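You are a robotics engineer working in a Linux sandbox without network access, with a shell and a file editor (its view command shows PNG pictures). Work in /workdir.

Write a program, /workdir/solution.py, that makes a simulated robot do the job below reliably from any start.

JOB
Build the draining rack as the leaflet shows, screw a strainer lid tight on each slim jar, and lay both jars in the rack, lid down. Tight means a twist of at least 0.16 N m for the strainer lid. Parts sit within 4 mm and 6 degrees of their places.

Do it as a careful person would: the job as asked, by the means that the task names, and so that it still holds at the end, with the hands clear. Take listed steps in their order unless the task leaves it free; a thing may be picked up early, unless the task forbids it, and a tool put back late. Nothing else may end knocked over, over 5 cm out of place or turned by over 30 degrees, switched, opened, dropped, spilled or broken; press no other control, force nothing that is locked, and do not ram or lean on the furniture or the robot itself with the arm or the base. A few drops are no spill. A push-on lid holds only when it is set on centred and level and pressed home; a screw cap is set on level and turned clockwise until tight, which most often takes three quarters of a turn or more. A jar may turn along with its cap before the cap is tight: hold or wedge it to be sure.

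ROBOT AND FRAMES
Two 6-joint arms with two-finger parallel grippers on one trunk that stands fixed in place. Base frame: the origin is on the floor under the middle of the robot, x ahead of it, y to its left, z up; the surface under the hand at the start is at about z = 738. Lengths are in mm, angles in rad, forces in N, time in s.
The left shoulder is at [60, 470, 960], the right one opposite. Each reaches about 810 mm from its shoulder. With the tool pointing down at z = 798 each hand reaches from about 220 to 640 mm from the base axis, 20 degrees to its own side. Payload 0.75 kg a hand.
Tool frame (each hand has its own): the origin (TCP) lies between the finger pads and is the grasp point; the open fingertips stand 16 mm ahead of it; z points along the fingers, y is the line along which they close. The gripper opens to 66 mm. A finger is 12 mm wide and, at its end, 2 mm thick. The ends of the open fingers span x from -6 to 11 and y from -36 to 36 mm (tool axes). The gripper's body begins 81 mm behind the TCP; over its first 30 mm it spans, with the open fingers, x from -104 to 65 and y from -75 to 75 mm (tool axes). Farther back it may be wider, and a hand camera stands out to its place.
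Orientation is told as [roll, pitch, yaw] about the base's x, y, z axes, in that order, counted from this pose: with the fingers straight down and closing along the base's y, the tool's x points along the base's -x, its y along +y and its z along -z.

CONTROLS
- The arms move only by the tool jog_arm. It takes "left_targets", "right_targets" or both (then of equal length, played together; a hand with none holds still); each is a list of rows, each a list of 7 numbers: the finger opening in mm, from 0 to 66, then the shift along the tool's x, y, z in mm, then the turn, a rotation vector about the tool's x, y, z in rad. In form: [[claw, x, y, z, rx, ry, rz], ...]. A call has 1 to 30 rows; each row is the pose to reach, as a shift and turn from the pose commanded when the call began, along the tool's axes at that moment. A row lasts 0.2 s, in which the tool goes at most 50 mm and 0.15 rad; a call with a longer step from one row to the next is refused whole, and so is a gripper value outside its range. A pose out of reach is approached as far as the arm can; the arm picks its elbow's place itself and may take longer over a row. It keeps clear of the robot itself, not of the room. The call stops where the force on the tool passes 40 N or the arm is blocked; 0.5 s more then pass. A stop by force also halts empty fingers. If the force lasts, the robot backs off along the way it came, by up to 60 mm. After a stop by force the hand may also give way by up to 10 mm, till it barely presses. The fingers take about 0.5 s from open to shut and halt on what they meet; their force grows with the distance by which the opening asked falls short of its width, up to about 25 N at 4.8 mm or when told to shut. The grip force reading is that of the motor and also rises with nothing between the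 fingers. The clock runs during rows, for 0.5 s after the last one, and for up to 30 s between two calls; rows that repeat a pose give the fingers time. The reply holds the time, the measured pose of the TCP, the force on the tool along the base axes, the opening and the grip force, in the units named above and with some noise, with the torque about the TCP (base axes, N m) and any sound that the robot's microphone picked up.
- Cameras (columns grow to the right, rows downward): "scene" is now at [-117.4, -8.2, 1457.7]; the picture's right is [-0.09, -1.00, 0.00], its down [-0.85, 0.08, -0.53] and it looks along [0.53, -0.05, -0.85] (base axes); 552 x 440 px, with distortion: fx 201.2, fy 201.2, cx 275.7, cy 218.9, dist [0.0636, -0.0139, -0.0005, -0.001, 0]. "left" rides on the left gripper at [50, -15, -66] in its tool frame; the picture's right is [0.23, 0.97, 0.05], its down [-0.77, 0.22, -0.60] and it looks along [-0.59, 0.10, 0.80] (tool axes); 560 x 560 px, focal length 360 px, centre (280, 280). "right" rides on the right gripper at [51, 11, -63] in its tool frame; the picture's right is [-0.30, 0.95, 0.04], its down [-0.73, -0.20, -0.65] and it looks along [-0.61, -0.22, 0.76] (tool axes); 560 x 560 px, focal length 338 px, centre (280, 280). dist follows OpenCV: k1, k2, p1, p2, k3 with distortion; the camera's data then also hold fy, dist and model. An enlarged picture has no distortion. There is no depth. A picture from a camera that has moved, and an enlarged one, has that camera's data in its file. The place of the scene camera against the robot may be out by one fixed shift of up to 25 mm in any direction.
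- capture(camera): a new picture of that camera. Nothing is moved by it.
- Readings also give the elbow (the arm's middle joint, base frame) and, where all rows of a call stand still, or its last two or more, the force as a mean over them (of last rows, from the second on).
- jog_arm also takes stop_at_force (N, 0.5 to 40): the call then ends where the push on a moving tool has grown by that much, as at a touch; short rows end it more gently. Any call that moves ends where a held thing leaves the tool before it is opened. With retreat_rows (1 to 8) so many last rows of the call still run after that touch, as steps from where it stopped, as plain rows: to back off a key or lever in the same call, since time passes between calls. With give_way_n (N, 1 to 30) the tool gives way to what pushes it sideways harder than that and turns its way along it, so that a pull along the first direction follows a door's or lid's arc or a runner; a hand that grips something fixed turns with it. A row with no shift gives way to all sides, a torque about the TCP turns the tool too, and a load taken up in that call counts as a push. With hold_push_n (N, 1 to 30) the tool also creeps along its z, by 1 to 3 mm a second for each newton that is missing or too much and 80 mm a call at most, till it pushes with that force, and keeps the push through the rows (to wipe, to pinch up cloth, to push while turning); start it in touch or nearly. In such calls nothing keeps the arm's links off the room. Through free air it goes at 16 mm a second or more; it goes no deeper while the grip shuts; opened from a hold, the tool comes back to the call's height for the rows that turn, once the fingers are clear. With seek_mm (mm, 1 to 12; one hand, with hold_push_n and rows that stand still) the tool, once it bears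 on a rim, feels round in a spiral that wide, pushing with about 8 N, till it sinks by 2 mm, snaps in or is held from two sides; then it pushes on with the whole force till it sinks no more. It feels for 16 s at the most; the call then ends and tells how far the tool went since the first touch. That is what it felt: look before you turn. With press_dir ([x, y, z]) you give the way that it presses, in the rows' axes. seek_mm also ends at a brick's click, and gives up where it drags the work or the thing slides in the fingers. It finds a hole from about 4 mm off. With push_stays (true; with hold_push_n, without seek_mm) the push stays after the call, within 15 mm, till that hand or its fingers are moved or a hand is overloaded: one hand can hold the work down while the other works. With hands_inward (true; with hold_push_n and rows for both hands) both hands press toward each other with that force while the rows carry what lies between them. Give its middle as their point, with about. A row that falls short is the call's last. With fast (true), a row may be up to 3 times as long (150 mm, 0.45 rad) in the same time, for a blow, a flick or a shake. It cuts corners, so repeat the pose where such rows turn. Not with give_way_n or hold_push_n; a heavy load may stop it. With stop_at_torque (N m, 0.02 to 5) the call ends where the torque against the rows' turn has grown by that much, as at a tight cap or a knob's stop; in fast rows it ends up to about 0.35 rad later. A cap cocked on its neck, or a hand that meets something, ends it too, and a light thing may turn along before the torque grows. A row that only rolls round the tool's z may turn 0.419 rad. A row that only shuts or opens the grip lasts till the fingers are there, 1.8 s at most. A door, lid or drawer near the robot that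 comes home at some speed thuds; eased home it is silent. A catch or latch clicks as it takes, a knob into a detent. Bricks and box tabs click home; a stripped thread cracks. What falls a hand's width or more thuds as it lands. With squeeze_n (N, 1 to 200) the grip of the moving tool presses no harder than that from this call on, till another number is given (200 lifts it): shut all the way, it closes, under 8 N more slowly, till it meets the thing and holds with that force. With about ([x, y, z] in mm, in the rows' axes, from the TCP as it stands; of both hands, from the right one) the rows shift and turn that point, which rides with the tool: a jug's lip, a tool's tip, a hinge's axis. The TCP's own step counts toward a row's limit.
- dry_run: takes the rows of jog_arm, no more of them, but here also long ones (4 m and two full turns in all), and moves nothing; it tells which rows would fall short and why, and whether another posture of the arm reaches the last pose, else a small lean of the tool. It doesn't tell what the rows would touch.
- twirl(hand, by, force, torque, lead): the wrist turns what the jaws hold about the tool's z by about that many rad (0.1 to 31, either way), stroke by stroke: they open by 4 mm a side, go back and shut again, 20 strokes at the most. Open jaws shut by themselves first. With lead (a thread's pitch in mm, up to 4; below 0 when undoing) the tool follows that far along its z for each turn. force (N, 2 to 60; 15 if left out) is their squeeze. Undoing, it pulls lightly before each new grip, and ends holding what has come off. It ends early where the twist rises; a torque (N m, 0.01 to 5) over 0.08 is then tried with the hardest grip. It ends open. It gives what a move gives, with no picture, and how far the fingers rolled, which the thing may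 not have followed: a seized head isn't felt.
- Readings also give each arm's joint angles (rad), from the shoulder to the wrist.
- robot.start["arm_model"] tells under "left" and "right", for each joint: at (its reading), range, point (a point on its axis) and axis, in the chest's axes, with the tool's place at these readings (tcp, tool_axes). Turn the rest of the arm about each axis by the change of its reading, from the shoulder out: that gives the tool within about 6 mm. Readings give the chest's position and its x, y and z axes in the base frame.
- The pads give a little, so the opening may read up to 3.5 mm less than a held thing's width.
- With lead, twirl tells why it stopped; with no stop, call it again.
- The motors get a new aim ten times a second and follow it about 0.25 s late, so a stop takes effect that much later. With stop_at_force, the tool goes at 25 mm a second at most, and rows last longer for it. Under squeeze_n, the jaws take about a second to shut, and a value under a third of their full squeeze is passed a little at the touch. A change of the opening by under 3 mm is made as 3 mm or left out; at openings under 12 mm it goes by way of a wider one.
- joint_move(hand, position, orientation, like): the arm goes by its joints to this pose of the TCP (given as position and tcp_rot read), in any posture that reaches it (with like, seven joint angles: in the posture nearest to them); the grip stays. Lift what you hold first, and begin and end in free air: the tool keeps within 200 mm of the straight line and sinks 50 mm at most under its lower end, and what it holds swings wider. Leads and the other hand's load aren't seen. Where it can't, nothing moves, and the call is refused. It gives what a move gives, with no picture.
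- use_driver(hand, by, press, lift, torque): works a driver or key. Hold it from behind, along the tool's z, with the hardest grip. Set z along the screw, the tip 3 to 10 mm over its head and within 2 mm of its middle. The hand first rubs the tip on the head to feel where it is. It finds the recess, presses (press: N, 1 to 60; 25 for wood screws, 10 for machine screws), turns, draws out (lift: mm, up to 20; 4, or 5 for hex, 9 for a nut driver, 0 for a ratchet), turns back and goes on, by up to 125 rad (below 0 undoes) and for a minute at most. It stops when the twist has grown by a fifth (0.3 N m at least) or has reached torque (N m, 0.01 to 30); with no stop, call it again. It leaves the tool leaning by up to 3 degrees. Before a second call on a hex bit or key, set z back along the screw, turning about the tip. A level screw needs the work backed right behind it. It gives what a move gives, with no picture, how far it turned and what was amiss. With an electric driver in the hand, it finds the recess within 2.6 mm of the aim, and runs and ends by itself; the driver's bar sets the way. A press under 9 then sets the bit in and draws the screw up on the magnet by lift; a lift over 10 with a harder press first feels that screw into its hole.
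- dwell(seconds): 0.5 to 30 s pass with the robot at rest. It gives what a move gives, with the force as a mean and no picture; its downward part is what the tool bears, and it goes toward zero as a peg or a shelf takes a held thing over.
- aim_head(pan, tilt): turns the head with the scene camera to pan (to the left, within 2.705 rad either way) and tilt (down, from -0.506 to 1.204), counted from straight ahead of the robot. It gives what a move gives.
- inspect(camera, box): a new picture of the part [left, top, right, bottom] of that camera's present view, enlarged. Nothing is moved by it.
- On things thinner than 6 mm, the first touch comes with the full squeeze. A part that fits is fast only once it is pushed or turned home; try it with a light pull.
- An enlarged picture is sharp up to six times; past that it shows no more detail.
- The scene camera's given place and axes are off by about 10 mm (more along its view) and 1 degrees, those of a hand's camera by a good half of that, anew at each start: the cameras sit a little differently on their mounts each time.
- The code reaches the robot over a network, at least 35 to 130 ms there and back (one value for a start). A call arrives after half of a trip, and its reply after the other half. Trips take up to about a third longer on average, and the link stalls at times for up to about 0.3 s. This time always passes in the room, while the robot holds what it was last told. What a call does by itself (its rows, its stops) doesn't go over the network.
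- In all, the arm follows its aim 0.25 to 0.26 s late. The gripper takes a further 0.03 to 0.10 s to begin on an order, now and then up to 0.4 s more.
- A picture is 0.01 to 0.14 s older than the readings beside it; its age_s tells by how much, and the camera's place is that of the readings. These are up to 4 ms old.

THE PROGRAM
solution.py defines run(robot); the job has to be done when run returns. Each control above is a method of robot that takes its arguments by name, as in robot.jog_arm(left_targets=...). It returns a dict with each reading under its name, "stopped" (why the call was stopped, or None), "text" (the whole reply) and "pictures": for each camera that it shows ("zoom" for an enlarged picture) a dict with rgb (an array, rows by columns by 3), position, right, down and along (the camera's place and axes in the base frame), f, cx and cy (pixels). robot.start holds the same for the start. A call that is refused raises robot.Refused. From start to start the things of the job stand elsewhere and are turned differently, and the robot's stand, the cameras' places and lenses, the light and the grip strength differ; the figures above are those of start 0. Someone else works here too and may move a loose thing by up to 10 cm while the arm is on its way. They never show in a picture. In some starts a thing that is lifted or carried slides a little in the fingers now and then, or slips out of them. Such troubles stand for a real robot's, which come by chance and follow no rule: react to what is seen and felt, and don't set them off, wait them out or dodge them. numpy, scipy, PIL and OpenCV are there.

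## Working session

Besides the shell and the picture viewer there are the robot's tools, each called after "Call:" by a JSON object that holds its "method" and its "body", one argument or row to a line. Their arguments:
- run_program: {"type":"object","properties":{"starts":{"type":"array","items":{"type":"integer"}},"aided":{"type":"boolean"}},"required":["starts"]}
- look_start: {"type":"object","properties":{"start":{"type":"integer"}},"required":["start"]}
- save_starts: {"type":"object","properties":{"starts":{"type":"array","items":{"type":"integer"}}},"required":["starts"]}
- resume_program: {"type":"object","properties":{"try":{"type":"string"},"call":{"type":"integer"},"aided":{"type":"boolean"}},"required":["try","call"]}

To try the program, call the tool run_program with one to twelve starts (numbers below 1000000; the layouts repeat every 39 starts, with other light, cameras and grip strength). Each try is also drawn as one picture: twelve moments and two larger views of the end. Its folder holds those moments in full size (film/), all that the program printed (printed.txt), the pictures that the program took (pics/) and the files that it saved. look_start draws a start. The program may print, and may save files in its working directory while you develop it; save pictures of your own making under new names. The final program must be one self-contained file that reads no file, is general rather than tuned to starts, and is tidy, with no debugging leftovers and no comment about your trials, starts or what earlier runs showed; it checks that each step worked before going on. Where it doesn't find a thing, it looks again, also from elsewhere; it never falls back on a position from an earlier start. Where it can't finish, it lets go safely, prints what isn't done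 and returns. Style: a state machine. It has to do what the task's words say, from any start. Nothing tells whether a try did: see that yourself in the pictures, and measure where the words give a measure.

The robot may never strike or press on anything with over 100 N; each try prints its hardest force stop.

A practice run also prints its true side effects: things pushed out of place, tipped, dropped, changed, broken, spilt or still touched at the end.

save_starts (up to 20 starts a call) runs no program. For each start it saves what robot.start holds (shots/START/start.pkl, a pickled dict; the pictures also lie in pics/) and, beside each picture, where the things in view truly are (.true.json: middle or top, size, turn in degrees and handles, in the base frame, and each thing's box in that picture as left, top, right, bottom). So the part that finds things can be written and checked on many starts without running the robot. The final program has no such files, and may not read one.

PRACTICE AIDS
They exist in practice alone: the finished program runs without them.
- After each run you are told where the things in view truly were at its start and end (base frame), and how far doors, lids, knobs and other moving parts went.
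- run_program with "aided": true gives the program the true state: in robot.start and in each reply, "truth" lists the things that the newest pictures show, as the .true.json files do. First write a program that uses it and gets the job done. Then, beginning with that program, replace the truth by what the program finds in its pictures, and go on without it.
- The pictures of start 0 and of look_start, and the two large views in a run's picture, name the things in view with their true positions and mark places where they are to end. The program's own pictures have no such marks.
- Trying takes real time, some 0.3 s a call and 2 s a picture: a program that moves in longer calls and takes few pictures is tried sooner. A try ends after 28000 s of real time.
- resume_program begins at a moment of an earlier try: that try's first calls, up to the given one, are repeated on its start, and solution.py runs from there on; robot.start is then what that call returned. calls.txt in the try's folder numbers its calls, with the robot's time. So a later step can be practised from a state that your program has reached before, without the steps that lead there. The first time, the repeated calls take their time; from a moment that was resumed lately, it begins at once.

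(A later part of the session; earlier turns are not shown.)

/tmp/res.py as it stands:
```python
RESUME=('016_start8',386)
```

```bash
cd /workdir && ls && wc -l src/* dev/* && cat build.sh res.sh && cat src/10_geometry.py src/20_shapes.py
```

```text
__pycache__
build.sh
dev
mont.py
pics
py
res.sh
runs
shots
show.py
solution.py
src
start0
tab.py
    97 src/10_geometry.py
   131 src/20_shapes.py
   227 src/30_vision.py
   118 src/35_search.py
   210 src/40_estimate.py
   176 src/50_arm.py
   216 src/60_scene.py
   103 src/70_handling.py
   113 src/72_base.py
   108 src/74_sides.py
    80 src/76_rails.py
   103 src/78_jars.py
    61 src/90_job.py
    36 dev/again.py
    51 dev/ba.py
    10 dev/ba2.py
    72 dev/base.py
    19 dev/bl.py
    20 dev/cal1.py
    30 dev/cal2.py
     9 dev/cal3.py
    26 dev/common.py
    19 dev/e1.py
    35 dev/e2.py
    23 dev/e3.py
    31 dev/e4.py
    40 dev/e5.py
    28 dev/e6.py
    25 dev/e7.py
    18 dev/e8.py
    13 dev/e9.py
    36 dev/fing.py
    95 dev/harness.py
    20 dev/kin_test.py
     3 dev/lib.py
     2 dev/off.py
     7 dev/rd.py
    15 dev/rect.py
    19 dev/replay.py
    57 dev/shapes0.py
    49 dev/shp.py
     2 dev/sub.py
    13 dev/t_base.py
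    26 dev/t_cam.py
    27 dev/t_det.py
    10 dev/t_show.py
  2629 total
#!/bin/bash
cd /workdir; cat src/*.py "$@" > solution.py; python3 -m py_compile solution.py
#!/bin/bash
# res.sh run call [extra files]
echo "RESUME=('$1',$2)" > /tmp/res.py; shift; shift; /workdir/build.sh dev/harness.py /tmp/res.py "$@"
from collections import namedtuple
from itertools import product, repeat

import cv2
import numpy as np
from scipy.sparse import csr_matrix
from scipy.sparse.csgraph import dijkstra
from scipy.spatial import ConvexHull
from scipy.spatial.transform import Rotation

# ---------------------------------------------------------------- geometry

EX, EY, EZ = np.eye(3)
DOWN = np.diag([-1.0, 1.0, -1.0])
DEG = np.pi / 180


def rot_x(a):
    c, s = np.cos(a), np.sin(a)
    return np.array([[1.0, 0, 0], [0, c, -s], [0, s, c]])


def rot_y(a):
    c, s = np.cos(a), np.sin(a)
    return np.array([[c, 0, s], [0, 1.0, 0], [-s, 0, c]])


def rot_z(a):
    c, s = np.cos(a), np.sin(a)
    return np.array([[c, -s, 0], [s, c, 0], [0, 0, 1.0]])


def turn(vector):
    return cv2.Rodrigues(np.array(vector, float))[0]


def turn_vector(R):
    return Rotation.from_matrix(R).as_rotvec()


def norm(v):
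    return float(np.linalg.norm(v))


def unit(v):
    return np.asarray(v, float) / max(norm(v), 1e-9)


def wrap(angle):
    return (angle + np.pi) % (2 * np.pi) - np.pi


def heading(v):
    return float(np.arctan2(v[1], v[0]))


def angle_between(a, b):
    return float(np.arccos(np.clip(unit(a) @ unit(b), -1, 1)))


def pose(R=np.eye(3), p=(0, 0, 0)):
    T = np.eye(4)
    T[:3, :3], T[:3, 3] = R, p
    return T


def shift(x=0.0, y=0.0, z=0.0):
    return pose(p=(x, y, z))


def inverse(T):
    return pose(T[:3, :3].T, -T[:3, :3].T @ T[:3, 3])


def apply(T, points):
    return np.asarray(points, float) @ T[:3, :3].T + T[:3, 3]


def from_twist(t):
    return pose(turn(t[3:]), t[:3])


def to_twist(T):
    return np.r_[T[:3, 3], turn_vector(T[:3, :3])]


def blend(A, B, share):
    return A @ from_twist(to_twist(inverse(A) @ B) * share)


def frame(origin, z, y):
    """The pose with this z axis whose y axis is nearest to the given one."""
    z = unit(z)
    y = unit(y - z * (np.asarray(y) @ z))
    return pose(np.c_[np.cross(y, z), y, z], origin)


# ---------------------------------------------------------------- shapes of the parts (mm)

COLOUR_AXES = {'green': (-0.6, 1.0, -0.4), 'mesh': (0.6, -1.0, 0.4), 'orange': (1.2, -0.4, -0.8),
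               'wood': (0.7, 0.3, -1.0), 'steel': (-0.6, 0.0, 1.1), 'glass': (-2.6, 1.2, -0.4),
               'core': (-0.5, 2.2, -1.0)}

SLOT_X, SLOT_TOP, TRAY_FLOOR, RIM_TOP = 90.0, 19.3, 6.5, 17.0
NOTCHES = ((-41.9, 40.1), (11.3, 57.5), (46.7, 92.8))
BOARD_TOP = 8.0
JAR_RADIUS, JAR_HEIGHT, BAY_X = 27.9, 107.7, 39.0
LID_RADIUS, LID_HEIGHT = 28.9, 15.9


class Solid:
    """A convex piece. `look` names the feature map that shows its outline; `tone` is what it blends with."""

    def __init__(self, corners, look=None, tone=None):
        self.corners = np.asarray(corners, float)
        self.planes = np.unique(np.round(ConvexHull(self.corners).equations, 5), axis=0)
        self.centre = (self.corners.min(axis=0) + self.corners.max(axis=0)) / 2
        self.radius = np.linalg.norm(self.corners - self.centre, axis=1).max()
        self.look, self.tone = look, tone or look

    def gaps(self, T, points):
        """About how far points lie outside the piece when it has the pose T."""
        return (apply(inverse(T), points) @ self.planes[:, :3].T + self.planes[:, 3]).max(axis=-1)


def cloud(shape, spacing):
    """Points strewn over the surface of a shape."""
    points = []
    for solid in shape:
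        for a, b, c in solid.corners[ConvexHull(solid.corners).simplices]:
            n = int(max(norm(a - b), norm(b - c), norm(c - a)) / spacing) + 1
            points += [a + ((b - a) * i + (c - a) * j) / n for i in range(n + 1) for j in range(n + 1 - i)]
    points = np.vstack([solid.corners for solid in shape] + [points])
    return points[np.unique(np.round(points / spacing), axis=0, return_index=True)[1]]


def box(xs, ys, zs, look=None, tone=None):
    return Solid([(x, y, z) for x in xs for y in ys for z in zs], look, tone)


def drum(levels, look=None, tone=None, axis=2, sides=32):
    """A body of revolution through (height, radius) levels."""
    a = np.arange(sides) * 2 * np.pi / sides
    rings = np.vstack([np.c_[r * np.cos(a), r * np.sin(a), np.full(sides, z)] for z, r in levels])
    return Solid(np.roll(rings, axis - 2, axis=1), look, tone)


def base_shape():
    """Origin on the table midway between the slots, which run along y; the green tab is toward -y."""
    shape = []
    for x in (-SLOT_X, SLOT_X):
        for s in (-1, 1):
            for xs, ys in (((x + 3 * s, x + 5.8 * s), (-67.3, 67.3)), ((x - 5.8, x + 5.8), (64.5 * s, 67.3 * s))):
                shape += [box(xs, ys, (TRAY_FLOOR, SLOT_TOP), 'dark'), box(xs, ys, (SLOT_TOP, SLOT_TOP + 0.02), 'sheen')]
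    for s in (-1, 1):
        shape += [box((107 * s, 110 * s), (-85, 85), (0, RIM_TOP)), box((-110, 110), (82 * s, 85 * s), (0, RIM_TOP))]
    return shape + [box((-30, 30), (-97, -84.9), (13.2, RIM_TOP), 'green'),
                    box((-110, 110), (-85, 85), (0, TRAY_FLOOR - 2))]


def side_shape():
    """Origin in the middle of the foot edge; y runs toward the high end."""
    (y1, z1), (y2, z2), (y3, z3) = NOTCHES
    r, ear, cut = 5.6, 10.0, 2.8
    tops = [[(-64, z1 + ear - cut), (cut - 64, z1 + ear), (y1 - r - cut, z1 + ear), (y1 - r, z1 + ear - cut)],
            [(y1 + r, z1 + 7.2), (y2 - 13.2, z2 + ear), (y2 - r - cut, z2 + ear), (y2 - r, z2 + ear - cut)],
            [(y2 + r, z2 + 6.9), (y3 - 13.3, z3 + ear), (y3 - r - cut, z3 + ear), (y3 - r, z3 + ear - cut)],
            [(y3 + r, z3 + ear - cut), (y3 + r + cut, z3 + ear), (64 - cut, z3 + ear), (64, z3 + ear - cut)]]
    for y, z in NOTCHES:
        arc = [(y - r, z - 1.5), (y - 2.4, z - 5.2), (y + 2.4, z - 5.2), (y + r, z - 1.5)]
        tops += [arc[i:i + 2] for i in range(3)]
    return [Solid([(x, y, z) for x in (-2.5, 2.5) for y, z in top + [(top[0][0], 0), (top[-1][0], 0)]], 'orange')
            for top in tops]


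def rail_shape():
    """Origin in the middle; x runs along the rod."""
    rings = [(x, 10.9) for x in (-61.5, -16.5, 16.5, 61.5)] + [(-98.5, 7.9), (98.5, 7.9)]
    return [drum([(-95.5, 5), (95.5, 5)], 'steel', axis=0, sides=20)] + [
        drum([(x - 3, r - 0.8), (x - 2.2, r), (x + 2.2, r), (x + 3, r - 0.8)], 'dark', axis=0, sides=20) for x, r in rings]


def jar_shape():
    """Origin in the middle of the bottom."""
    return [drum([(0, 24.3), (4, JAR_RADIUS), (86.3, JAR_RADIUS), (94, 24.4)], 'glass'),
            drum([(94, 24.4), (JAR_HEIGHT, 24.4)], 'glass'), drum([(70.3, 15.9), (70.4, 15.9)], 'core')]


def lid_shape():
    """Origin in the middle of the open end."""
    return [drum([(0, 28.3), (0.6, LID_RADIUS), (LID_HEIGHT - 0.8, LID_RADIUS), (LID_HEIGHT, 28)], 'green'),
            drum([(LID_HEIGHT - 0.4, 21.1), (LID_HEIGHT - 0.3, 21.1)], 'mesh')]


def jar_board_shape():
    holders = [box((x - 6, x + 6), (-68, 68), (BOARD_TOP, 22), tone='wood') for x in (70, 115)]
    return [box((-132.5, 132.5), (-85, 85), (0, BOARD_TOP), 'wood')] + holders


def rail_board_shape():
    bars = [box((x - 4, x + 4), (-70, 70), (BOARD_TOP, 22), tone='wood') for x in (-85, 85)]
    return [box((-117.5, 117.5), (-85, 85), (0, BOARD_TOP), 'wood')] + bars


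def finger_shape(side):
    """One finger in tool axes, its tip's inner face at y = 0."""
    def wedge(levels, look):
        return Solid([(x, side * y, z) for z, xs, ys in levels for x in xs for y in ys], look, 'dark')
    return [wedge([(16, (-1.2, 8.7), (0, 1.6)), (-30, (-17.7, 17.8), (4.5, 22.2))], 'dark'),
            wedge([(-27, (-18.5, 18.5), (3, 23)), (-49, (-30, 30), (4, 29)), (-64, (-30, 30), (4, 29))], None),
            wedge([(-64, (-23, 23), (0, 29)), (-81, (-23, 23), (0, 29))], None)]


SHAPES = {'base': base_shape(), 'side': side_shape(), 'rail': rail_shape(), 'jar': jar_shape(), 'lid': lid_shape(),
          'jar board': jar_board_shape(), 'rail board': rail_board_shape()}
ROUND = ('jar', 'lid')
FINGERS = {side: finger_shape(side) for side in (-1, 1)}
HAND = [box((-30, 34), (-76, 76), (-108, -80), tone='dark'), box((35, 69), (-30, 30), (-90, -58), tone='camera'),
        box((-42, 32), (-32, 32), (-225, -108), tone='dark'), box((-114, -42), (-25, 25), (-160, -95), tone='dark')]
FOREARM = [box((-30, 30), (-35, 35), (-20, 320), tone='dark')]
PLATFORM = [box((-400, 182), (-720, 720), (772, 836), tone='dark')]
LEAFLET_ZONE = [Solid([(x, y, z) for y in (-350, 260) for x, z in ((700, 800), (810, 1020), (950, 1020), (950, 800))])]
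CLOUDS = {kind: cloud(shape, 9) for kind, shape in SHAPES.items()}
HULLS = {kind: Solid(np.vstack([solid.corners for solid in shape])) for kind, shape in SHAPES.items()}
FINGER_CLOUDS = {side: cloud(shape, 7) for side, shape in FINGERS.items()}
HAND_CLOUD, FOREARM_CLOUD = cloud(HAND, 16), cloud(FOREARM, 30)
```

```bash
cd /workdir && cat src/30_vision.py src/35_search.py
```

```text
# ---------------------------------------------------------------- pictures and outlines

FULL_CONTRAST = 0.35
FEWEST_POINTS = 15
INDEPENDENT_POINTS = 40
EDGE_NOISE, SHAPE_NOISE = 0.5, 0.2


class View:
    """One undistorted picture with the feature maps in which outlines are sought."""

    def __init__(self, picture):
        self.rgb = picture['rgb'].astype(np.float32)
        self.f = float(picture['f'])
        self.centre = np.array([picture['cx'], picture['cy']], float) - 0.5
        self.size = np.array(self.rgb.shape[1::-1])
        u, _, vt = np.linalg.svd(np.c_[picture['right'], picture['down'], picture['along']])
        self.told = pose(u @ vt, picture['position'])
        self.maps = {}

    def pixels(self, points):
        return points[..., :2] / np.maximum(points[..., 2:], 1.0) * self.f + self.centre

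    def rays(self, pixels):
        xy = (np.asarray(pixels, float) - self.centre) / self.f
        return np.concatenate([xy, np.ones(xy.shape[:-1] + (1,))], axis=-1)

    def inside(self, pixels, margin=3):
        return ((pixels >= margin) & (pixels <= self.size - 1 - margin)).all(axis=-1)

    def feature(self, look, blur):
        """A map that is high on things of this look, whatever the light's colour and strength."""
        if (look, blur) not in self.maps:
            smooth = cv2.GaussianBlur(self.rgb, (0, 0), blur)
            if look == 'dark':
                value = -1.6 * np.log(smooth.mean(axis=2) + 45)
            elif look == 'sheen':
                value = 2.0 * np.log(smooth.mean(axis=2) + 25)
            else:
                value = np.log(smooth + 10) @ np.array(COLOUR_AXES[look], np.float32)
            self.maps[look, blur] = value.astype(np.float32)
        return self.maps[look, blur]

    def sample(self, look, blur, pixels):
        flat = pixels.reshape(-1, pixels.shape[-2], 2).astype(np.float32)
        values = cv2.remap(self.feature(look, blur), flat, None, cv2.INTER_LINEAR, borderMode=cv2.BORDER_REPLICATE)
        return values.reshape(pixels.shape[:-1])

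    def contrast(self, looks, pixels, normals, blur):
        """How much each edge stands out inward of its normal; pixels is (edges, trials, 2)."""
        result = np.zeros(pixels.shape[:2], np.float32)
        for look in set(looks):
            rows = looks == look
            step = normals[rows] * (0.6 + blur)
            result[rows] = self.sample(look, blur, pixels[rows] - step) - self.sample(look, blur, pixels[rows] + step)
        return result

    def nearest_edges(self, looks, pixels, normals, reach):
        """For each point the pixel of the best edge along its normal, and how far it can be trusted."""
        offsets = np.arange(-np.ceil(reach) - 1, np.ceil(reach) + 2)
        across, along = normals[:, None], normals[:, None, ::-1] * [1, -1]
        line = pixels[:, None] + offsets[:, None] * across
        contrast = sum(self.contrast(looks, line + k * along, across, 0.8) for k in (-1.3, 0, 1.3)) / 3
        inner = contrast[:, 1:-1]
        peaks = np.where((inner >= contrast[:, :-2]) & (inner > contrast[:, 2:]), np.maximum(inner, 0), 0)
        at = (peaks * np.exp(-0.5 * (offsets[1:-1] / reach) ** 2)).argmax(axis=1)
        rows = np.arange(len(at))
        before, top, after = contrast[rows, at], contrast[rows, at + 1], contrast[rows, at + 2]
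        fine = np.clip(0.5 * (before - after) / np.minimum(before - 2 * top + after, -1e-6), -0.5, 0.5)
        trust = np.clip((peaks[rows, at] - 0.05) / 0.12, 0, 1) * self.inside(pixels)
        return pixels + (offsets[at + 1] + fine)[:, None] * normals, trust


def first_hits(solid, T, rays):
    """Depths at which rays from the camera enter a solid that has the pose T in the camera's frame."""
    depth = np.full(len(rays), np.inf)
    centre = apply(T, solid.centre)
    near = np.flatnonzero(centre @ centre - (rays @ centre) ** 2 / (rays ** 2).sum(axis=1) < solid.radius ** 2)
    if len(near):
        normals = solid.planes[:, :3] @ T[:3, :3].T
        slope = rays[near] @ normals.T
        reach = (normals @ T[:3, 3] - solid.planes[:, 3]) / np.where(np.abs(slope) < 1e-9, 1e-9, slope)
        enter = np.where(slope <= -1e-9, reach, 0).max(axis=1)
        leave = np.where(slope > -1e-9, reach, np.inf).min(axis=1)
        depth[near] = np.where(enter < leave, enter, np.inf)
    return depth


class Outline:
    """Points on the visible silhouette of a shape that has the pose T in the camera's frame."""

    def __init__(self, view, shape, T, others=(), spacing=4.0):
        points, normals, looks = [np.zeros((0, 3))], [np.zeros((0, 2))], []
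        for solid in shape:
            seen = apply(T, solid.corners)
            if solid.look is None or seen[:, 2].min() < 5:
                continue
            flat = view.pixels(seen)
            ring = cv2.convexHull(flat.astype(np.float32), returnPoints=False).ravel()
            after = np.roll(ring, -1)
            steps = flat[after] - flat[ring]
            lengths = np.maximum(np.linalg.norm(steps, axis=1), 1e-6)
            ends = np.cumsum(lengths)
            along = np.arange(spacing / 2, ends[-1], spacing)
            edge = np.searchsorted(ends, along)
            share = 1 - (ends[edge] - along) / lengths[edge]
            z0, z1 = seen[ring[edge], 2], seen[after[edge], 2]
            share = (share * z0 / (share * z0 + (1 - share) * z1))[:, None]
            points.append(solid.corners[ring[edge]] * (1 - share) + solid.corners[after[edge]] * share)
            normals.append(steps[edge][:, ::-1] * [1, -1] / lengths[edge, None])
            looks += [solid.look] * len(edge)
        points, normals, looks = np.vstack(points), np.vstack(normals), np.array(looks, str)
        seen = apply(T, points)
        pixels = view.pixels(seen)
        keep = view.inside(pixels)
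        points, normals, looks, seen, pixels = points[keep], normals[keep], looks[keep], seen[keep], pixels[keep]
        rays = view.rays(pixels + normals * np.maximum(1.5, 0.5 * view.f / seen[:, 2:]))
        keep, backed = np.ones(len(points), bool), looks != 'sheen'
        middle = unit(rays.sum(axis=0))
        spread = np.arccos(np.min(rays @ middle / np.linalg.norm(rays, axis=1), initial=1.0))
        for solids, place in [(shape, T), *others]:
            centres = apply(place, [solid.centre for solid in solids])
            distances = np.linalg.norm(centres, axis=1)
            aside = distances * np.sin(np.clip(np.arccos(np.clip(centres @ middle / distances, -1, 1)) - spread, 0, np.pi / 2))
            for solid in [solid for solid, gap in zip(solids, aside) if gap < solid.radius]:
                left = np.flatnonzero(keep)
                depth = first_hits(solid, place, rays[left])
                hidden = (depth < seen[left, 2] - 1.5) & (solid.tone != 'glass' or solids is not shape)
                keep[left] = ~hidden & ~(np.isfinite(depth) & (looks[left] == solid.tone))
                backed[left] |= np.isfinite(depth) & (solid.tone == 'dark')
        keep &= backed
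        self.points, self.normals, self.looks, self.pixels = points[keep], normals[keep], looks[keep], pixels[keep]

    def __len__(self):
        return len(self.points)


class Match:
    """The pose, near a guess with a known spread, in which a shape's outline lies best on a picture's edges."""

    def __init__(self, view, shape, guess, spread, others=()):
        self.view, self.guess, self.T = view, guess, guess
        self.stiffness = np.linalg.inv(spread + np.diag([1e-4] * 3 + [1e-8] * 3))
        self.quality, self.information, self.pull = 0.0, np.zeros((6, 6)), np.zeros(6)
        reach = np.inf
        for last in (False, False, True):
            if reach < 6 and not last:
                continue
            self.outline = Outline(view, shape, self.T, others)
            if len(self.outline) < FEWEST_POINTS:
                self.quality = 0.0
                return
            if last:
                self.T = self.settle(self.T, (4, 3, 2.5, 2), slice(None))[1]
                return
            few = slice(None, None, max(1, len(self.outline) // 130))
            starts, reach = self.search(np.linalg.inv(self.stiffness + self.information / 150), few)
            reaches = [r for r in (20, 14, 10, 7, 5) if r <= reach] + [4]
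            _, best = max((self.settle(T, reaches + [3], few) for T in starts), key=lambda found: found[0])
            self.T = self.settle(best, [3], few)[1]

    def search(self, spread, few):
        """The best few poses on a grid over the ways in which the spread moves the outline most."""
        view, outline = self.view, self.outline
        points, normals, pixels = outline.points[few], outline.normals[few], outline.pixels[few]
        values, vectors = np.linalg.eigh(spread)
        root = vectors * np.sqrt(np.maximum(values, 0))
        slopes = np.vstack([edge_errors(view, self.T, points, np.tile(axis, (len(points), 1)), pixels)[1]
                            for axis in np.eye(2)])
        _, sizes, ways = np.linalg.svd(slopes @ root / np.sqrt(len(points)), full_matrices=False)
        if sizes[0] < 1.2:
            return [self.T], 0
        for step in (2.5, 4, 6, 9, 13, 19, 28):
            counts = np.round(3 * sizes / step - 0.2).astype(int)
            if np.prod(2.0 * counts + 1) < 16000:
                break
        grid = np.stack(np.meshgrid(*[np.arange(-n, n + 1) for n in counts]), axis=-1).reshape(-1, 6) * step
        sigmas = grid / np.maximum(sizes, 1e-6)
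        near = np.linalg.norm(sigmas, axis=1) < 3.6
        grid, sigmas = grid[near], sigmas[near]
        twists = sigmas @ ways @ root.T
        turns = self.T[:3, :3] @ Rotation.from_rotvec(twists[:, 3:]).as_matrix()
        seen = (turns @ points.T).transpose(2, 0, 1) + apply(self.T, twists[:, :3])
        contrast = view.contrast(outline.looks[few], view.pixels(seen), normals[:, None], min(0.4 * step, 6))
        score = np.clip(contrast, -0.05, FULL_CONTRAST).mean(axis=0) * (1 - 0.012 * (sigmas ** 2).sum(axis=1))
        starts = [self.T]
        while len(starts) < 8 and score.max() > 0:
            best = score.argmax()
            starts.append(self.T @ from_twist(twists[best]))
            score[np.linalg.norm(grid - grid[best], axis=1) < 1.9 * step] = 0
        return starts, 2 * step

    def settle(self, T, reaches, few):
        """Draws the outline onto the nearest edges within ever shorter reaches; gives a score and the pose."""
        view, outline = self.view, self.outline
        points, normals, looks = outline.points[few], outline.normals[few], outline.looks[few]
        noise = np.hypot(EDGE_NOISE, SHAPE_NOISE * view.f / apply(T, points)[:, 2].mean())
        worth = min(1.0, INDEPENDENT_POINTS / len(points)) / noise ** 2
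        groups = looks == np.unique(looks)[:, None]  # all edges of one look may seem a little swollen or shrunk
        for reach in reaches:
            pixels = view.pixels(apply(T, points))
            targets, trust = view.nearest_edges(looks, pixels, normals, reach)
            for _ in range(2):
                errors, slopes = edge_errors(view, T, points, normals, targets)
                weights = worth * trust / (1 + (errors / (0.7 * reach)) ** 2) ** 2
                swelling = (groups * weights) @ slopes / (groups @ weights + 1 / (0.8 * noise) ** 2)[:, None]
                weighted = (slopes - groups.T @ swelling).T * weights
                away = to_twist(inverse(self.guess) @ T)
                self.information = weighted @ slopes
                self.pull = self.information @ away - weighted @ errors
                away = np.linalg.solve(self.information + self.stiffness, self.pull)
                T = self.guess @ from_twist(away)
        self.support = trust * np.exp(-0.5 * (errors / (1.9 * noise)) ** 2)
        self.quality = float(self.support.mean())
        self.surprise = float(np.sqrt(away @ self.stiffness @ away))
        return self.quality - 0.004 * self.surprise ** 2, T


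def edge_errors(view, T, points, normals, targets):
    """Pixel distances of points from their edges, and their slopes by a twist of T in its own frame."""
    seen = apply(T, points)
    errors = ((view.pixels(seen) - targets) * normals).sum(axis=1)
    z = seen[:, 2:]
    pull = view.f / z * np.c_[normals, -(normals * seen[:, :2] / z).sum(axis=1)] @ T[:3, :3]
    return errors, np.c_[pull, np.cross(points, pull)]


# ---------------------------------------------------------------- finding things anywhere on the table

def turned(T, step, span=360):
    return [pose(rot_z(angle * DEG)) @ T for angle in range(0, span, step)]


SPOTS = np.array([(x, y, 0) for x in range(230, 745, 5) for y in range(-590, 500, 5)], np.float32)
POSTURES = {'base': turned(np.eye(4), 5), 'side': turned(shift(z=BOARD_TOP), 8), 'rail': turned(shift(z=25), 4, 180),
            'jar': [shift(z=BOARD_TOP)], 'lid': [shift(z=BOARD_TOP)],
            'jar board': turned(np.eye(4), 5), 'rail board': turned(np.eye(4), 5, 180)}
NUDGES = np.stack(np.meshgrid(*[(-1, 0, 1)] * 4), axis=-1).reshape(-1, 4)
CLEAR_CONTRAST = 0.2


def edge_strength(view, outline, rows, seen, blur_mm):
    """From 0 to 1, how clear an edge lies at each of the points `seen`, which are (outline rows, trials, 3)."""
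    blur = max(round(2 * blur_mm * view.f / float(seen[0, :, 2].mean())) / 2, 0.8)
    contrast = view.contrast(outline.looks[rows], view.pixels(seen), outline.normals[rows, None], blur)
    return np.tanh(np.maximum(contrast / CLEAR_CONTRAST, -0.3))


def telling(outline):
    """A weight for each point, high for the rarer looks; the sheen, which needs the right light, has none."""
    _, look, counts = np.unique(outline.looks, return_inverse=True, return_counts=True)
    weights = (outline.looks != 'sheen') / (counts[look] + 5.0) ** 0.7
    return weights * np.count_nonzero(weights) / max(weights.sum(), 1e-9)


def proposals(view, kind, spots, postures, count):
    """Poses, anywhere in a view, at which much of a shape's outline meets edges."""
    back, found = inverse(view.place), []
    spots = spots[view.inside(view.pixels(apply(back, spots)), 10) & (apply(back, spots)[:, 2] < 2 * view.place[2, 3])]
    if not len(spots):
        return []
    moves = (spots @ back[:3, :3].T).astype(np.float32)
    for T in postures:
        outline = Outline(view, SHAPES[kind], back @ shift(*spots.mean(axis=0)) @ T)
        if len(outline) < FEWEST_POINTS:
            continue
        left, sums = np.arange(len(spots)), np.cumsum(telling(outline))
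        for points, kept in ((14, 500), (90, 40)):
            rows = np.searchsorted(sums, (np.arange(points) + 0.5) / points * sums[-1])
            seen = apply(back @ T, outline.points[rows]).astype(np.float32)[:, None] + moves[left]
            score = edge_strength(view, outline, rows, seen, 2.2).mean(axis=0)
            order = np.argsort(-score)[:kept]
            left, score = left[order], score[order]
        found += [(value, shift(*spot) @ T) for value, spot in zip(score, spots[left])]
    chosen = []
    for _, T in sorted(found, key=lambda pair: -pair[0]):
        if all(norm(T[:3, 3] - other[:3, 3]) > 11 or norm(T[:3, :3] - other[:3, :3]) > 0.4 for other in chosen):
            chosen.append(T)
        if len(chosen) == count:
            break
    return chosen


class Sighting:
    """A proposed pose, nudged to where it agrees best with several views."""

    def __init__(self, views, kind, T):
        self.kind, self.shape, self.views = kind, SHAPES[kind], views
        outlines = [(view, Outline(view, self.shape, inverse(view.place) @ T, spacing=6.0)) for view in views]
        outlines = [(view, outline) for view, outline in outlines if len(outline)]
        scale = np.array([1, 1, any(view.arm for view in views) and kind != 'side', (kind not in ROUND) / HULLS[kind].radius])
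        for step in (3.0, 3.0, 2.0, 2.0, 1.0, 1.0, 0.5):
            trials = np.array([pose(rot_z(a) @ T[:3, :3], T[:3, 3] + (x, y, z))
                               for x, y, z, a in np.unique(NUDGES * scale * step, axis=0)])
            score = np.zeros(len(trials))
            for view, outline in outlines:
                seen = (inverse(view.place) @ trials)[:, :3] @ np.c_[outline.points, np.ones(len(outline))].T
                score += telling(outline) @ edge_strength(view, outline, slice(None), seen.transpose(2, 0, 1), 0.8 * step)
            T = trials[score.argmax()]
        self.T = T

    def weigh(self, others):
        """Sets how much of the outline that the other solids leave visible is confirmed, in all and as a share."""
        confirmed, length = 0.0, 0.0
        for view in self.views:
            back = inverse(view.place)
            outline = Outline(view, self.shape, back @ self.T, view.robot + [(shape, back @ T) for shape, T in others])
            if len(outline):
                mm = apply(back @ self.T, outline.points)[:, 2].mean() / view.f
                targets, trust = view.nearest_edges(outline.looks, outline.pixels, outline.normals, max(2.0, 2.0 / mm))
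                misses = np.linalg.norm(targets - outline.pixels, axis=1) / max(1.2, 1.3 / mm)
                lengths = 4 * mm * telling(outline)
                confirmed += lengths @ (trust * np.exp(-0.5 * misses ** 2))
                length += lengths.sum()
        self.evidence, self.share = confirmed - 0.45 * length, confirmed / (length + 15)
        return self.evidence


def overlap(kind, T, other_kind, other_T):
    """Whether two things would have to share space."""
    def inside(points, shape, place):
        return np.mean(np.min([solid.gaps(place, points) for solid in shape], axis=0) < 1.0)
    return max(inside(apply(T, CLOUDS[kind]), SHAPES[other_kind], other_T),
               inside(apply(other_T, CLOUDS[other_kind]), SHAPES[kind], T)) > 0.1


def sightings(views, kind, count, known, spots):
    """The best-confirmed poses for up to `count` things of a kind; `known` lists other things as (kind, pose)."""
    pool = [Sighting(views, kind, T) for view in views for T in proposals(view, kind, spots, POSTURES[kind], 3 + 2 * count)]
    solids = [(SHAPES[other], T) for other, T in known]
    for sighting in pool:
        sighting.weigh(solids)
    pool = [sighting for sighting in pool if sighting.share > 0.3 and not any(
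        overlap(kind, sighting.T, other, T) for other, T in known if other == kind)]
    chosen = []
    for _ in range(count if count == 1 else 2 * count):
        chosen = chosen[len(chosen) >= count:]
        free = [one for one in pool if not any(overlap(kind, one.T, kind, other.T) for other in chosen)]
        screens = solids + [(other.shape, other.T) for other in chosen]
        best = max(free, key=lambda one: one.weigh(screens), default=None)
        if best and best.share > 0.5:
            chosen.append(best)
    return chosen
```

```bash
cd /workdir && cat src/40_estimate.py src/50_arm.py
```

```text
# ---------------------------------------------------------------- arm kinematics

SIDE_SIGN = {'left': -1, 'right': 1}
SHOULDERS = {'left': np.array([60.0, 470, 960]), 'right': np.array([60.0, -470, 960])}
UPPER_ARM, FOREARM_LENGTH, HAND_LENGTH = np.array([59.5, 0, 300.0]), 300.0, 199.8
WRIST_REACH = 598.0
JOINT_LOW = np.array([-3.054, -1.815, 0.035, -3.054, -1.832, -3.054])
JOINT_HIGH = np.array([3.054, 1.221, 3.106, 3.054, 2.199, 3.054])


def chain(hand, q):
    """The tool's pose, the forearm's pose, and a point on and the direction of each joint's axis."""
    s, shoulder = SIDE_SIGN[hand], SHOULDERS[hand]
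    upper = rot_z(s * q[0]) @ rot_y(q[1])
    elbow, fore = shoulder + upper @ UPPER_ARM, upper @ rot_y(q[2])
    wrist, bent = elbow + FOREARM_LENGTH * fore[:, 2], fore @ rot_z(s * q[3]) @ rot_y(q[4])
    tool = pose(bent @ rot_z(s * q[5]), wrist + HAND_LENGTH * bent[:, 2])
    axes = np.array([s * EZ, upper[:, 1], upper[:, 1], s * fore[:, 2], bent[:, 1], s * bent[:, 2]])
    return tool, pose(fore, elbow), np.array([shoulder, shoulder, elbow, wrist, wrist, wrist]), axes


def forward(hand, q):
    return chain(hand, q)[0]


def backward(hand, T):
    """Joint angles for a tool pose, elbow up and wrist bent forward; the arm is stretched if it falls short."""
    s, upper = SIDE_SIGN[hand], norm(UPPER_ARM)
    wrist = T[:3, 3] - HAND_LENGTH * T[:3, 2] - SHOULDERS[hand]
    crook = np.arctan2(UPPER_ARM[0], UPPER_ARM[2])
    bend = np.arccos(np.clip((wrist @ wrist - upper ** 2 - FOREARM_LENGTH ** 2) / (2 * upper * FOREARM_LENGTH), -1, 1))
    lean = (np.arctan2(norm(wrist[:2]), wrist[2]) - crook
            - np.arctan2(FOREARM_LENGTH * np.sin(bend), upper + FOREARM_LENGTH * np.cos(bend)))
    M = (rot_z(heading(wrist)) @ rot_y(lean + bend + crook)).T @ T[:3, :3]
    return np.array([s * heading(wrist), lean, bend + crook, s * heading(M[:, 2]),
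                     np.arccos(np.clip(M[2, 2], -1, 1)), s * np.arctan2(M[2, 1], -M[2, 0])])


def within_reach(hand, T):
    """The pose, drawn level toward the shoulder as far as the arm needs it."""
    wrist = T[:3, 3] - HAND_LENGTH * T[:3, 2] - SHOULDERS[hand]
    excess = norm(wrist[:2]) - np.sqrt(WRIST_REACH ** 2 - wrist[2] ** 2)
    return shift(*-max(excess, 0) * unit(wrist[:2])) @ T


def joint_room(q):
    """The least angle left to a joint's limit, to a stretched elbow or to a straight wrist."""
    return min((q - JOINT_LOW).min(), (JOINT_HIGH - q).min(), q[2] - 0.42, q[4] - 0.25)


def holding_torques(hand, q):
    """Rough torques (N m) with which the motors carry the arm."""
    tool, fore, points, axes = chain(hand, q)
    masses = [(0.8, (points[1] + 2 * points[2]) / 3, 2), (0.75, apply(fore, (0, 0, 180)), 3),
              (0.7, apply(tool, (-8, 0, -125)), 6)]
    levers = np.zeros((6, 3))
    for mass, centre, carriers in masses:
        levers[:carriers] += mass * (centre - points[:carriers])
    return 9.81e-3 * (axes[:, 0] * levers[:, 1] - axes[:, 1] * levers[:, 0])


# ---------------------------------------------------------------- joint estimate of all poses

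def adjoint(T):
    R = T[:3, :3]
    return np.block([[R, np.cross(T[:3, 3], R.T).T], [np.zeros((3, 3)), R]])


def doubt(mm, degrees):
    """Standard deviations of a pose along and about its own axes."""
    return np.r_[np.broadcast_to(mm, 3), np.broadcast_to(degrees, 3) * DEG]


class Belief:
    """One Kalman filter over the arms' errors, the cameras' mounts and the places of the things."""
    SIZE = 160

    def __init__(self):
        self.spread = np.zeros((self.SIZE, self.SIZE))
        self.nodes, self.used = [], 0

    def enrol(self, node, count):
        self.nodes.append(node)
        self.used += count
        return np.arange(self.used - count, self.used)

    def forget(self, slots, deviations):
        self.spread[slots] = 0
        self.spread[:, slots] = 0
        self.spread[slots, slots] = np.square(deviations)

    @staticmethod
    def slopes(node, origin):
        return adjoint(inverse(node.place)) @ (node.slopes() - origin.slopes())

    def relative(self, node, origin):
        """The pose of a node in the frame of another, and its spread as a twist in its own frame."""
        slopes = self.slopes(node, origin)
        return inverse(origin.place) @ node.place, slopes @ self.spread @ slopes.T

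    def absorb(self, node, origin, guess, information, pull):
        """Takes in a measurement of a relative pose, given as information and pull on a twist of the guess."""
        total = np.zeros(self.SIZE)
        for _ in range(3):
            slopes = self.slopes(node, origin)
            bent = to_twist(inverse(guess) @ inverse(origin.place) @ node.place) - slopes @ total
            gain = self.spread @ slopes.T @ np.linalg.inv(np.eye(6) + information @ slopes @ self.spread @ slopes.T)
            step = gain @ (pull - information @ bent) - total
            total += step
            for each in self.nodes:
                each.nudge(step[each.slots])
        self.spread -= gain @ information @ slopes @ self.spread
        self.spread = (self.spread + self.spread.T) / 2


class Node:
    """A frame with an uncertain pose in the frame of its parent."""

    def __init__(self, belief, parent, T, deviations):
        self.belief, self.slots = belief, belief.enrol(self, 6)
        self.put(parent, T, deviations)

    def put(self, parent, T, deviations):
        self.parent, self.T = parent, T
        self.belief.forget(self.slots, deviations)

    def loosen(self, deviations):
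        self.belief.spread[self.slots, self.slots] += np.square(deviations)

    def hand_over(self, parent):
        """From now on the frame rides with another parent; what is known of its place is kept."""
        change = np.eye(Belief.SIZE)
        change[self.slots] = self.belief.slopes(self, parent)
        self.belief.spread = change @ self.belief.spread @ change.T
        self.parent, self.T = parent, inverse(parent.place) @ self.place

    @property
    def place(self):
        return self.parent.place @ self.T if self.parent else self.T

    @property
    def at(self):
        return self.place[:3, 3]

    def slopes(self):
        slopes = self.parent.slopes() if self.parent else np.zeros((6, Belief.SIZE))
        slopes[:, self.slots] += adjoint(self.place)
        return slopes

    def nudge(self, step):
        self.T = self.T @ from_twist(step)


class Thing(Node):
    def __init__(self, belief, kind, parent, T, deviations):
        super().__init__(belief, parent, T, deviations)
        self.kind, self.shape = kind, SHAPES[kind]
        self.corners = np.vstack([solid.corners for solid in self.shape])


class Tool:
    """The true tool frame: the motors' angles plus fixed offsets, sag and a play that changes as they move."""
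    OFFSETS = np.array([1.0, 1.4, 1.8, 2.6, 2.2, 2.8]) * DEG
    SAG = np.array([0, 0.05, 0.2, 0.3, 0.5, 0]) * DEG
    PLAY = np.array([0.1, 0.08, 0.1, 0.25, 0.25, 0.3]) * DEG

    def __init__(self, belief, hand, q):
        self.belief, self.hand, self.slots = belief, hand, belief.enrol(self, 18)
        self.errors, self.q, self.torques = np.zeros((3, 6)), q, holding_torques(hand, q)
        belief.forget(self.slots, np.r_[self.OFFSETS, self.SAG, self.PLAY])

    def moved_to(self, q):
        self.stir(np.abs(q - self.q).max() / 0.3)
        self.q, self.torques = q, holding_torques(self.hand, q)

    def stir(self, amount):
        kept, play, spread = np.exp(-amount), self.slots[12:], self.belief.spread
        self.errors[2] *= kept
        spread[play] *= kept
        spread[:, play] *= kept
        spread[play, play] += (1 - kept ** 2) * self.PLAY ** 2

    def error(self, torques):
        return self.errors[0] + self.errors[1] * torques + self.errors[2]

    def motor_angles(self, T):
        q = backward(self.hand, T)
        return q - self.error(holding_torques(self.hand, q))

    def place_at(self, q):
        return forward(self.hand, q + self.error(holding_torques(self.hand, q)))

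    def links(self):
        return chain(self.hand, self.q + self.error(self.torques))

    @property
    def place(self):
        return self.links()[0]

    def slopes(self):
        _, _, points, axes = self.links()
        twists = np.c_[np.cross(points, axes), axes].T
        slopes = np.zeros((6, Belief.SIZE))
        slopes[:, self.slots] = np.hstack([twists, twists * self.torques, twists])
        return slopes

    def nudge(self, step):
        self.errors += step.reshape(3, 6)


# ---------------------------------------------------------------- moving an arm

FULL_OPEN = 66.0


class Trouble(Exception):
    """A step did not work out; the state machine looks again and decides how to go on."""


def read_pose(reply, hand):
    return pose(Rotation.from_euler('xyz', reply[hand + '_tcp_rot']).as_matrix() @ DOWN, reply[hand + '_position'])


def eased(count):
    """Shares of a way for rows that start and end gently, at most 1 / count apart."""
    count = max(int(np.ceil(count)), 1)
    speeds = np.ones(count) if count < 3 else np.r_[0.3, 0.7, np.ones(count - 2), 0.65, 0.3, 0.1]
    return np.cumsum(speeds) / speeds.sum()


class Arm:
    """Moves the true tool frame, leading the soft joints by what gravity and friction take."""
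    SOFTNESS = np.array([1.5, 2.85, 2.9, 12.0, 12.0, 60.0]) * 1e-3
    FRICTION = np.array([2.5, 2.0, 2.0, 3.0, 4.0, 4.5]) * 1e-3
    LOAD_FRICTION = np.array([0, 1.9, 1.9, 0, 4.0, 0]) * 1e-3

    def __init__(self, robot, belief, hand):
        self.robot, self.hand, self.reply = robot, hand, robot.start
        self.command = read_pose(robot.start, hand)
        self.command_known = False
        self.tool = Tool(belief, hand, backward(hand, self.command))
        self.lens = robot.start['pictures'][hand]
        self.mount = inverse(self.command) @ View(self.lens).told
        self.camera = Node(belief, self.tool, self.mount, doubt((4, 4, 8), 0.5))
        self.claw = FULL_OPEN
        self.load = None
        self.sticking = np.ones((2, 6))

    @property
    def width(self):
        return self.reply[self.hand + '_gripper_width']

    @property
    def place(self):
        return self.tool.place

    def note(self, reply):
        self.reply = reply
        self.tool.moved_to(backward(self.hand, read_pose(reply, self.hand)))

    def lead(self, q, directions):
        """How far the command must lie ahead of these angles for the joints to move in these directions."""
        torques = holding_torques(self.hand, q)
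        friction = (self.FRICTION + self.LOAD_FRICTION * np.abs(torques)) * np.where(directions > 0, *self.sticking)
        return self.SOFTNESS * torques + directions * friction

    def lose_command(self):
        self.command = forward(self.hand, self.tool.q + self.lead(self.tool.q, np.zeros(6)))
        self.command_known = False

    def anchor(self):
        """In free air: makes the commanded pose known again by giving it outright."""
        if self.command_known:
            return
        q = self.tool.q + self.lead(self.tool.q, np.zeros(6))
        T = forward(self.hand, q)
        angles = Rotation.from_matrix(T[:3, :3] @ DOWN).as_euler('xyz')
        try:
            self.note(self.robot.joint_move(hand=self.hand, position=T[:3, 3].tolist(), orientation=angles.tolist(),
                                            like=np.insert(q, 2, 0).tolist()))
        except self.robot.Refused:
            return
        self.command, self.command_known = T, True

    def send(self, commands, **options):
        """Plays commanded poses as rows; gives the reason if the robot stopped early."""
        steps, last = [], self.command
        for T in commands:
            way = to_twist(inverse(last) @ T)
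            count = int(max(norm(way[:3]) / 48, norm(way[3:]) / 0.145)) + 1
            steps += [blend(last, T, (k + 1) / count) for k in range(count)]
            last = T
        for first in range(0, len(steps), 30):
            part = steps[first:first + 30]
            rows = [[float(self.claw), *to_twist(inverse(self.command) @ T).tolist()] for T in part]
            self.note(self.robot.jog_arm(**{self.hand + '_targets': rows}, **options))
            self.command = part[-1]
            if self.reply['stopped']:
                self.lose_command()
                return self.reply['stopped']
        return None

    def follow(self, path, free=True, push=np.zeros(3)):
        """Takes the motors along a list of angles, pressing with the force `push` (N) on what is in the way."""
        q = self.tool.q
        rest = self.lead(q, np.zeros(6))
        ahead = backward(self.hand, self.command) - q - rest
        directions = np.clip(ahead / np.abs(self.lead(q, np.where(ahead > 0, 1, -1)) - rest), -1, 1)
        commands, turned_at = [], q
        for goal in path:
            moving = np.abs(goal - turned_at) > 6e-4
            directions = np.where(moving, np.sign(goal - turned_at), directions)
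            turned_at = np.where(moving, goal, turned_at)
            tool, _, points, axes = chain(self.hand, goal)
            press = self.SOFTNESS * (np.cross(axes, tool[:3, 3] - points) @ push) * 1e-3
            commands.append(forward(self.hand, goal + self.lead(goal, directions) + press))
        stopped = self.send(commands + commands[-1:] * 2)
        if stopped:
            raise Trouble(stopped)
        if free and self.command_known:
            self.learn_friction(path[-1], directions, np.abs(self.tool.q - q) > 3e-3)

    def learn_friction(self, goal, directions, moved):
        assumed = np.abs(self.lead(goal, directions) - self.lead(goal, np.zeros(6)))
        for j in np.flatnonzero(moved & (np.abs(directions) == 1)):
            short = (goal[j] - self.tool.q[j]) * directions[j] / assumed[j]
            side = int(directions[j] < 0)
            self.sticking[side, j] = np.clip(self.sticking[side, j] * (1 + 0.3 * np.clip(short, -0.5, 0.5)), 0.3, 2.5)

    def room(self, T):
        return joint_room(self.tool.motor_angles(T))

    def line_path(self, start, goal, step):
        """Angles for rows that go straight from one pose to another, by about `step` mm a row."""
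        way = to_twist(inverse(start) @ goal)
        count = max(norm(way[:3]), 250 * norm(way[3:])) / step
        return [self.tool.motor_angles(blend(start, goal, share)) for share in eased(count)]

    def line(self, T, step=20.0, **options):
        self.follow(self.line_path(self.place, T, step), **options)

    def reach(self, T, step=20.0, within=1.0, tries=3):
        """Moves straight to a pose and corrects until the readings agree with it."""
        self.line(T, step)
        for _ in range(tries):
            if self.miss(T) <= within:
                break
            self.line(T, 4.0)

    def bringing(self, T):
        """The tool's pose that gives the load this pose."""
        return T @ inverse(self.load.T)

    def miss(self, T):
        way = to_twist(inverse(self.place) @ T)
        return max(norm(way[:3]), 100 * norm(way[3:]))

    def swing_path(self, start, goal, step=35.0):
        """Angles for rows that go from one posture to another by the joints."""
        poses = [forward(self.hand, start + (goal - start) * share) for share in np.linspace(0, 1, 7)]
        ways = [to_twist(inverse(A) @ B) for A, B in zip(poses, poses[1:])]
        count = 6 * max(max(norm(way[:3]), 270 * norm(way[3:])) for way in ways) / step
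        return [start + (goal - start) * share for share in eased(max(count, np.abs(goal - start).max() / 0.15))]

    def grip(self, opening, **options):
        self.claw = opening
        stopped = self.send([self.command] * 3, **options)
        if stopped:
            raise Trouble(stopped)

    def points(self, T, width=None, loaded=True):
        """Points on the forearm, the hand and its load when the tool has this pose."""
        width = self.width if width is None else width
        points = [apply(T, HAND_CLOUD), apply(chain(self.hand, backward(self.hand, T))[1], FOREARM_CLOUD)]
        points += [apply(T @ shift(y=side * width / 2), FINGER_CLOUDS[side]) for side in (-1, 1)]
        if self.load and loaded:
            points.append(apply(T @ self.load.T, CLOUDS[self.load.kind]))
        return np.vstack(points)

    def solids(self, T=None, width=None):
        """The hand's pieces with their places."""
        T = self.place if T is None else T
        width = self.width if width is None else width
        return [(HAND, T)] + [(FINGERS[side], T @ shift(y=side * width / 2)) for side in (-1, 1)]
```

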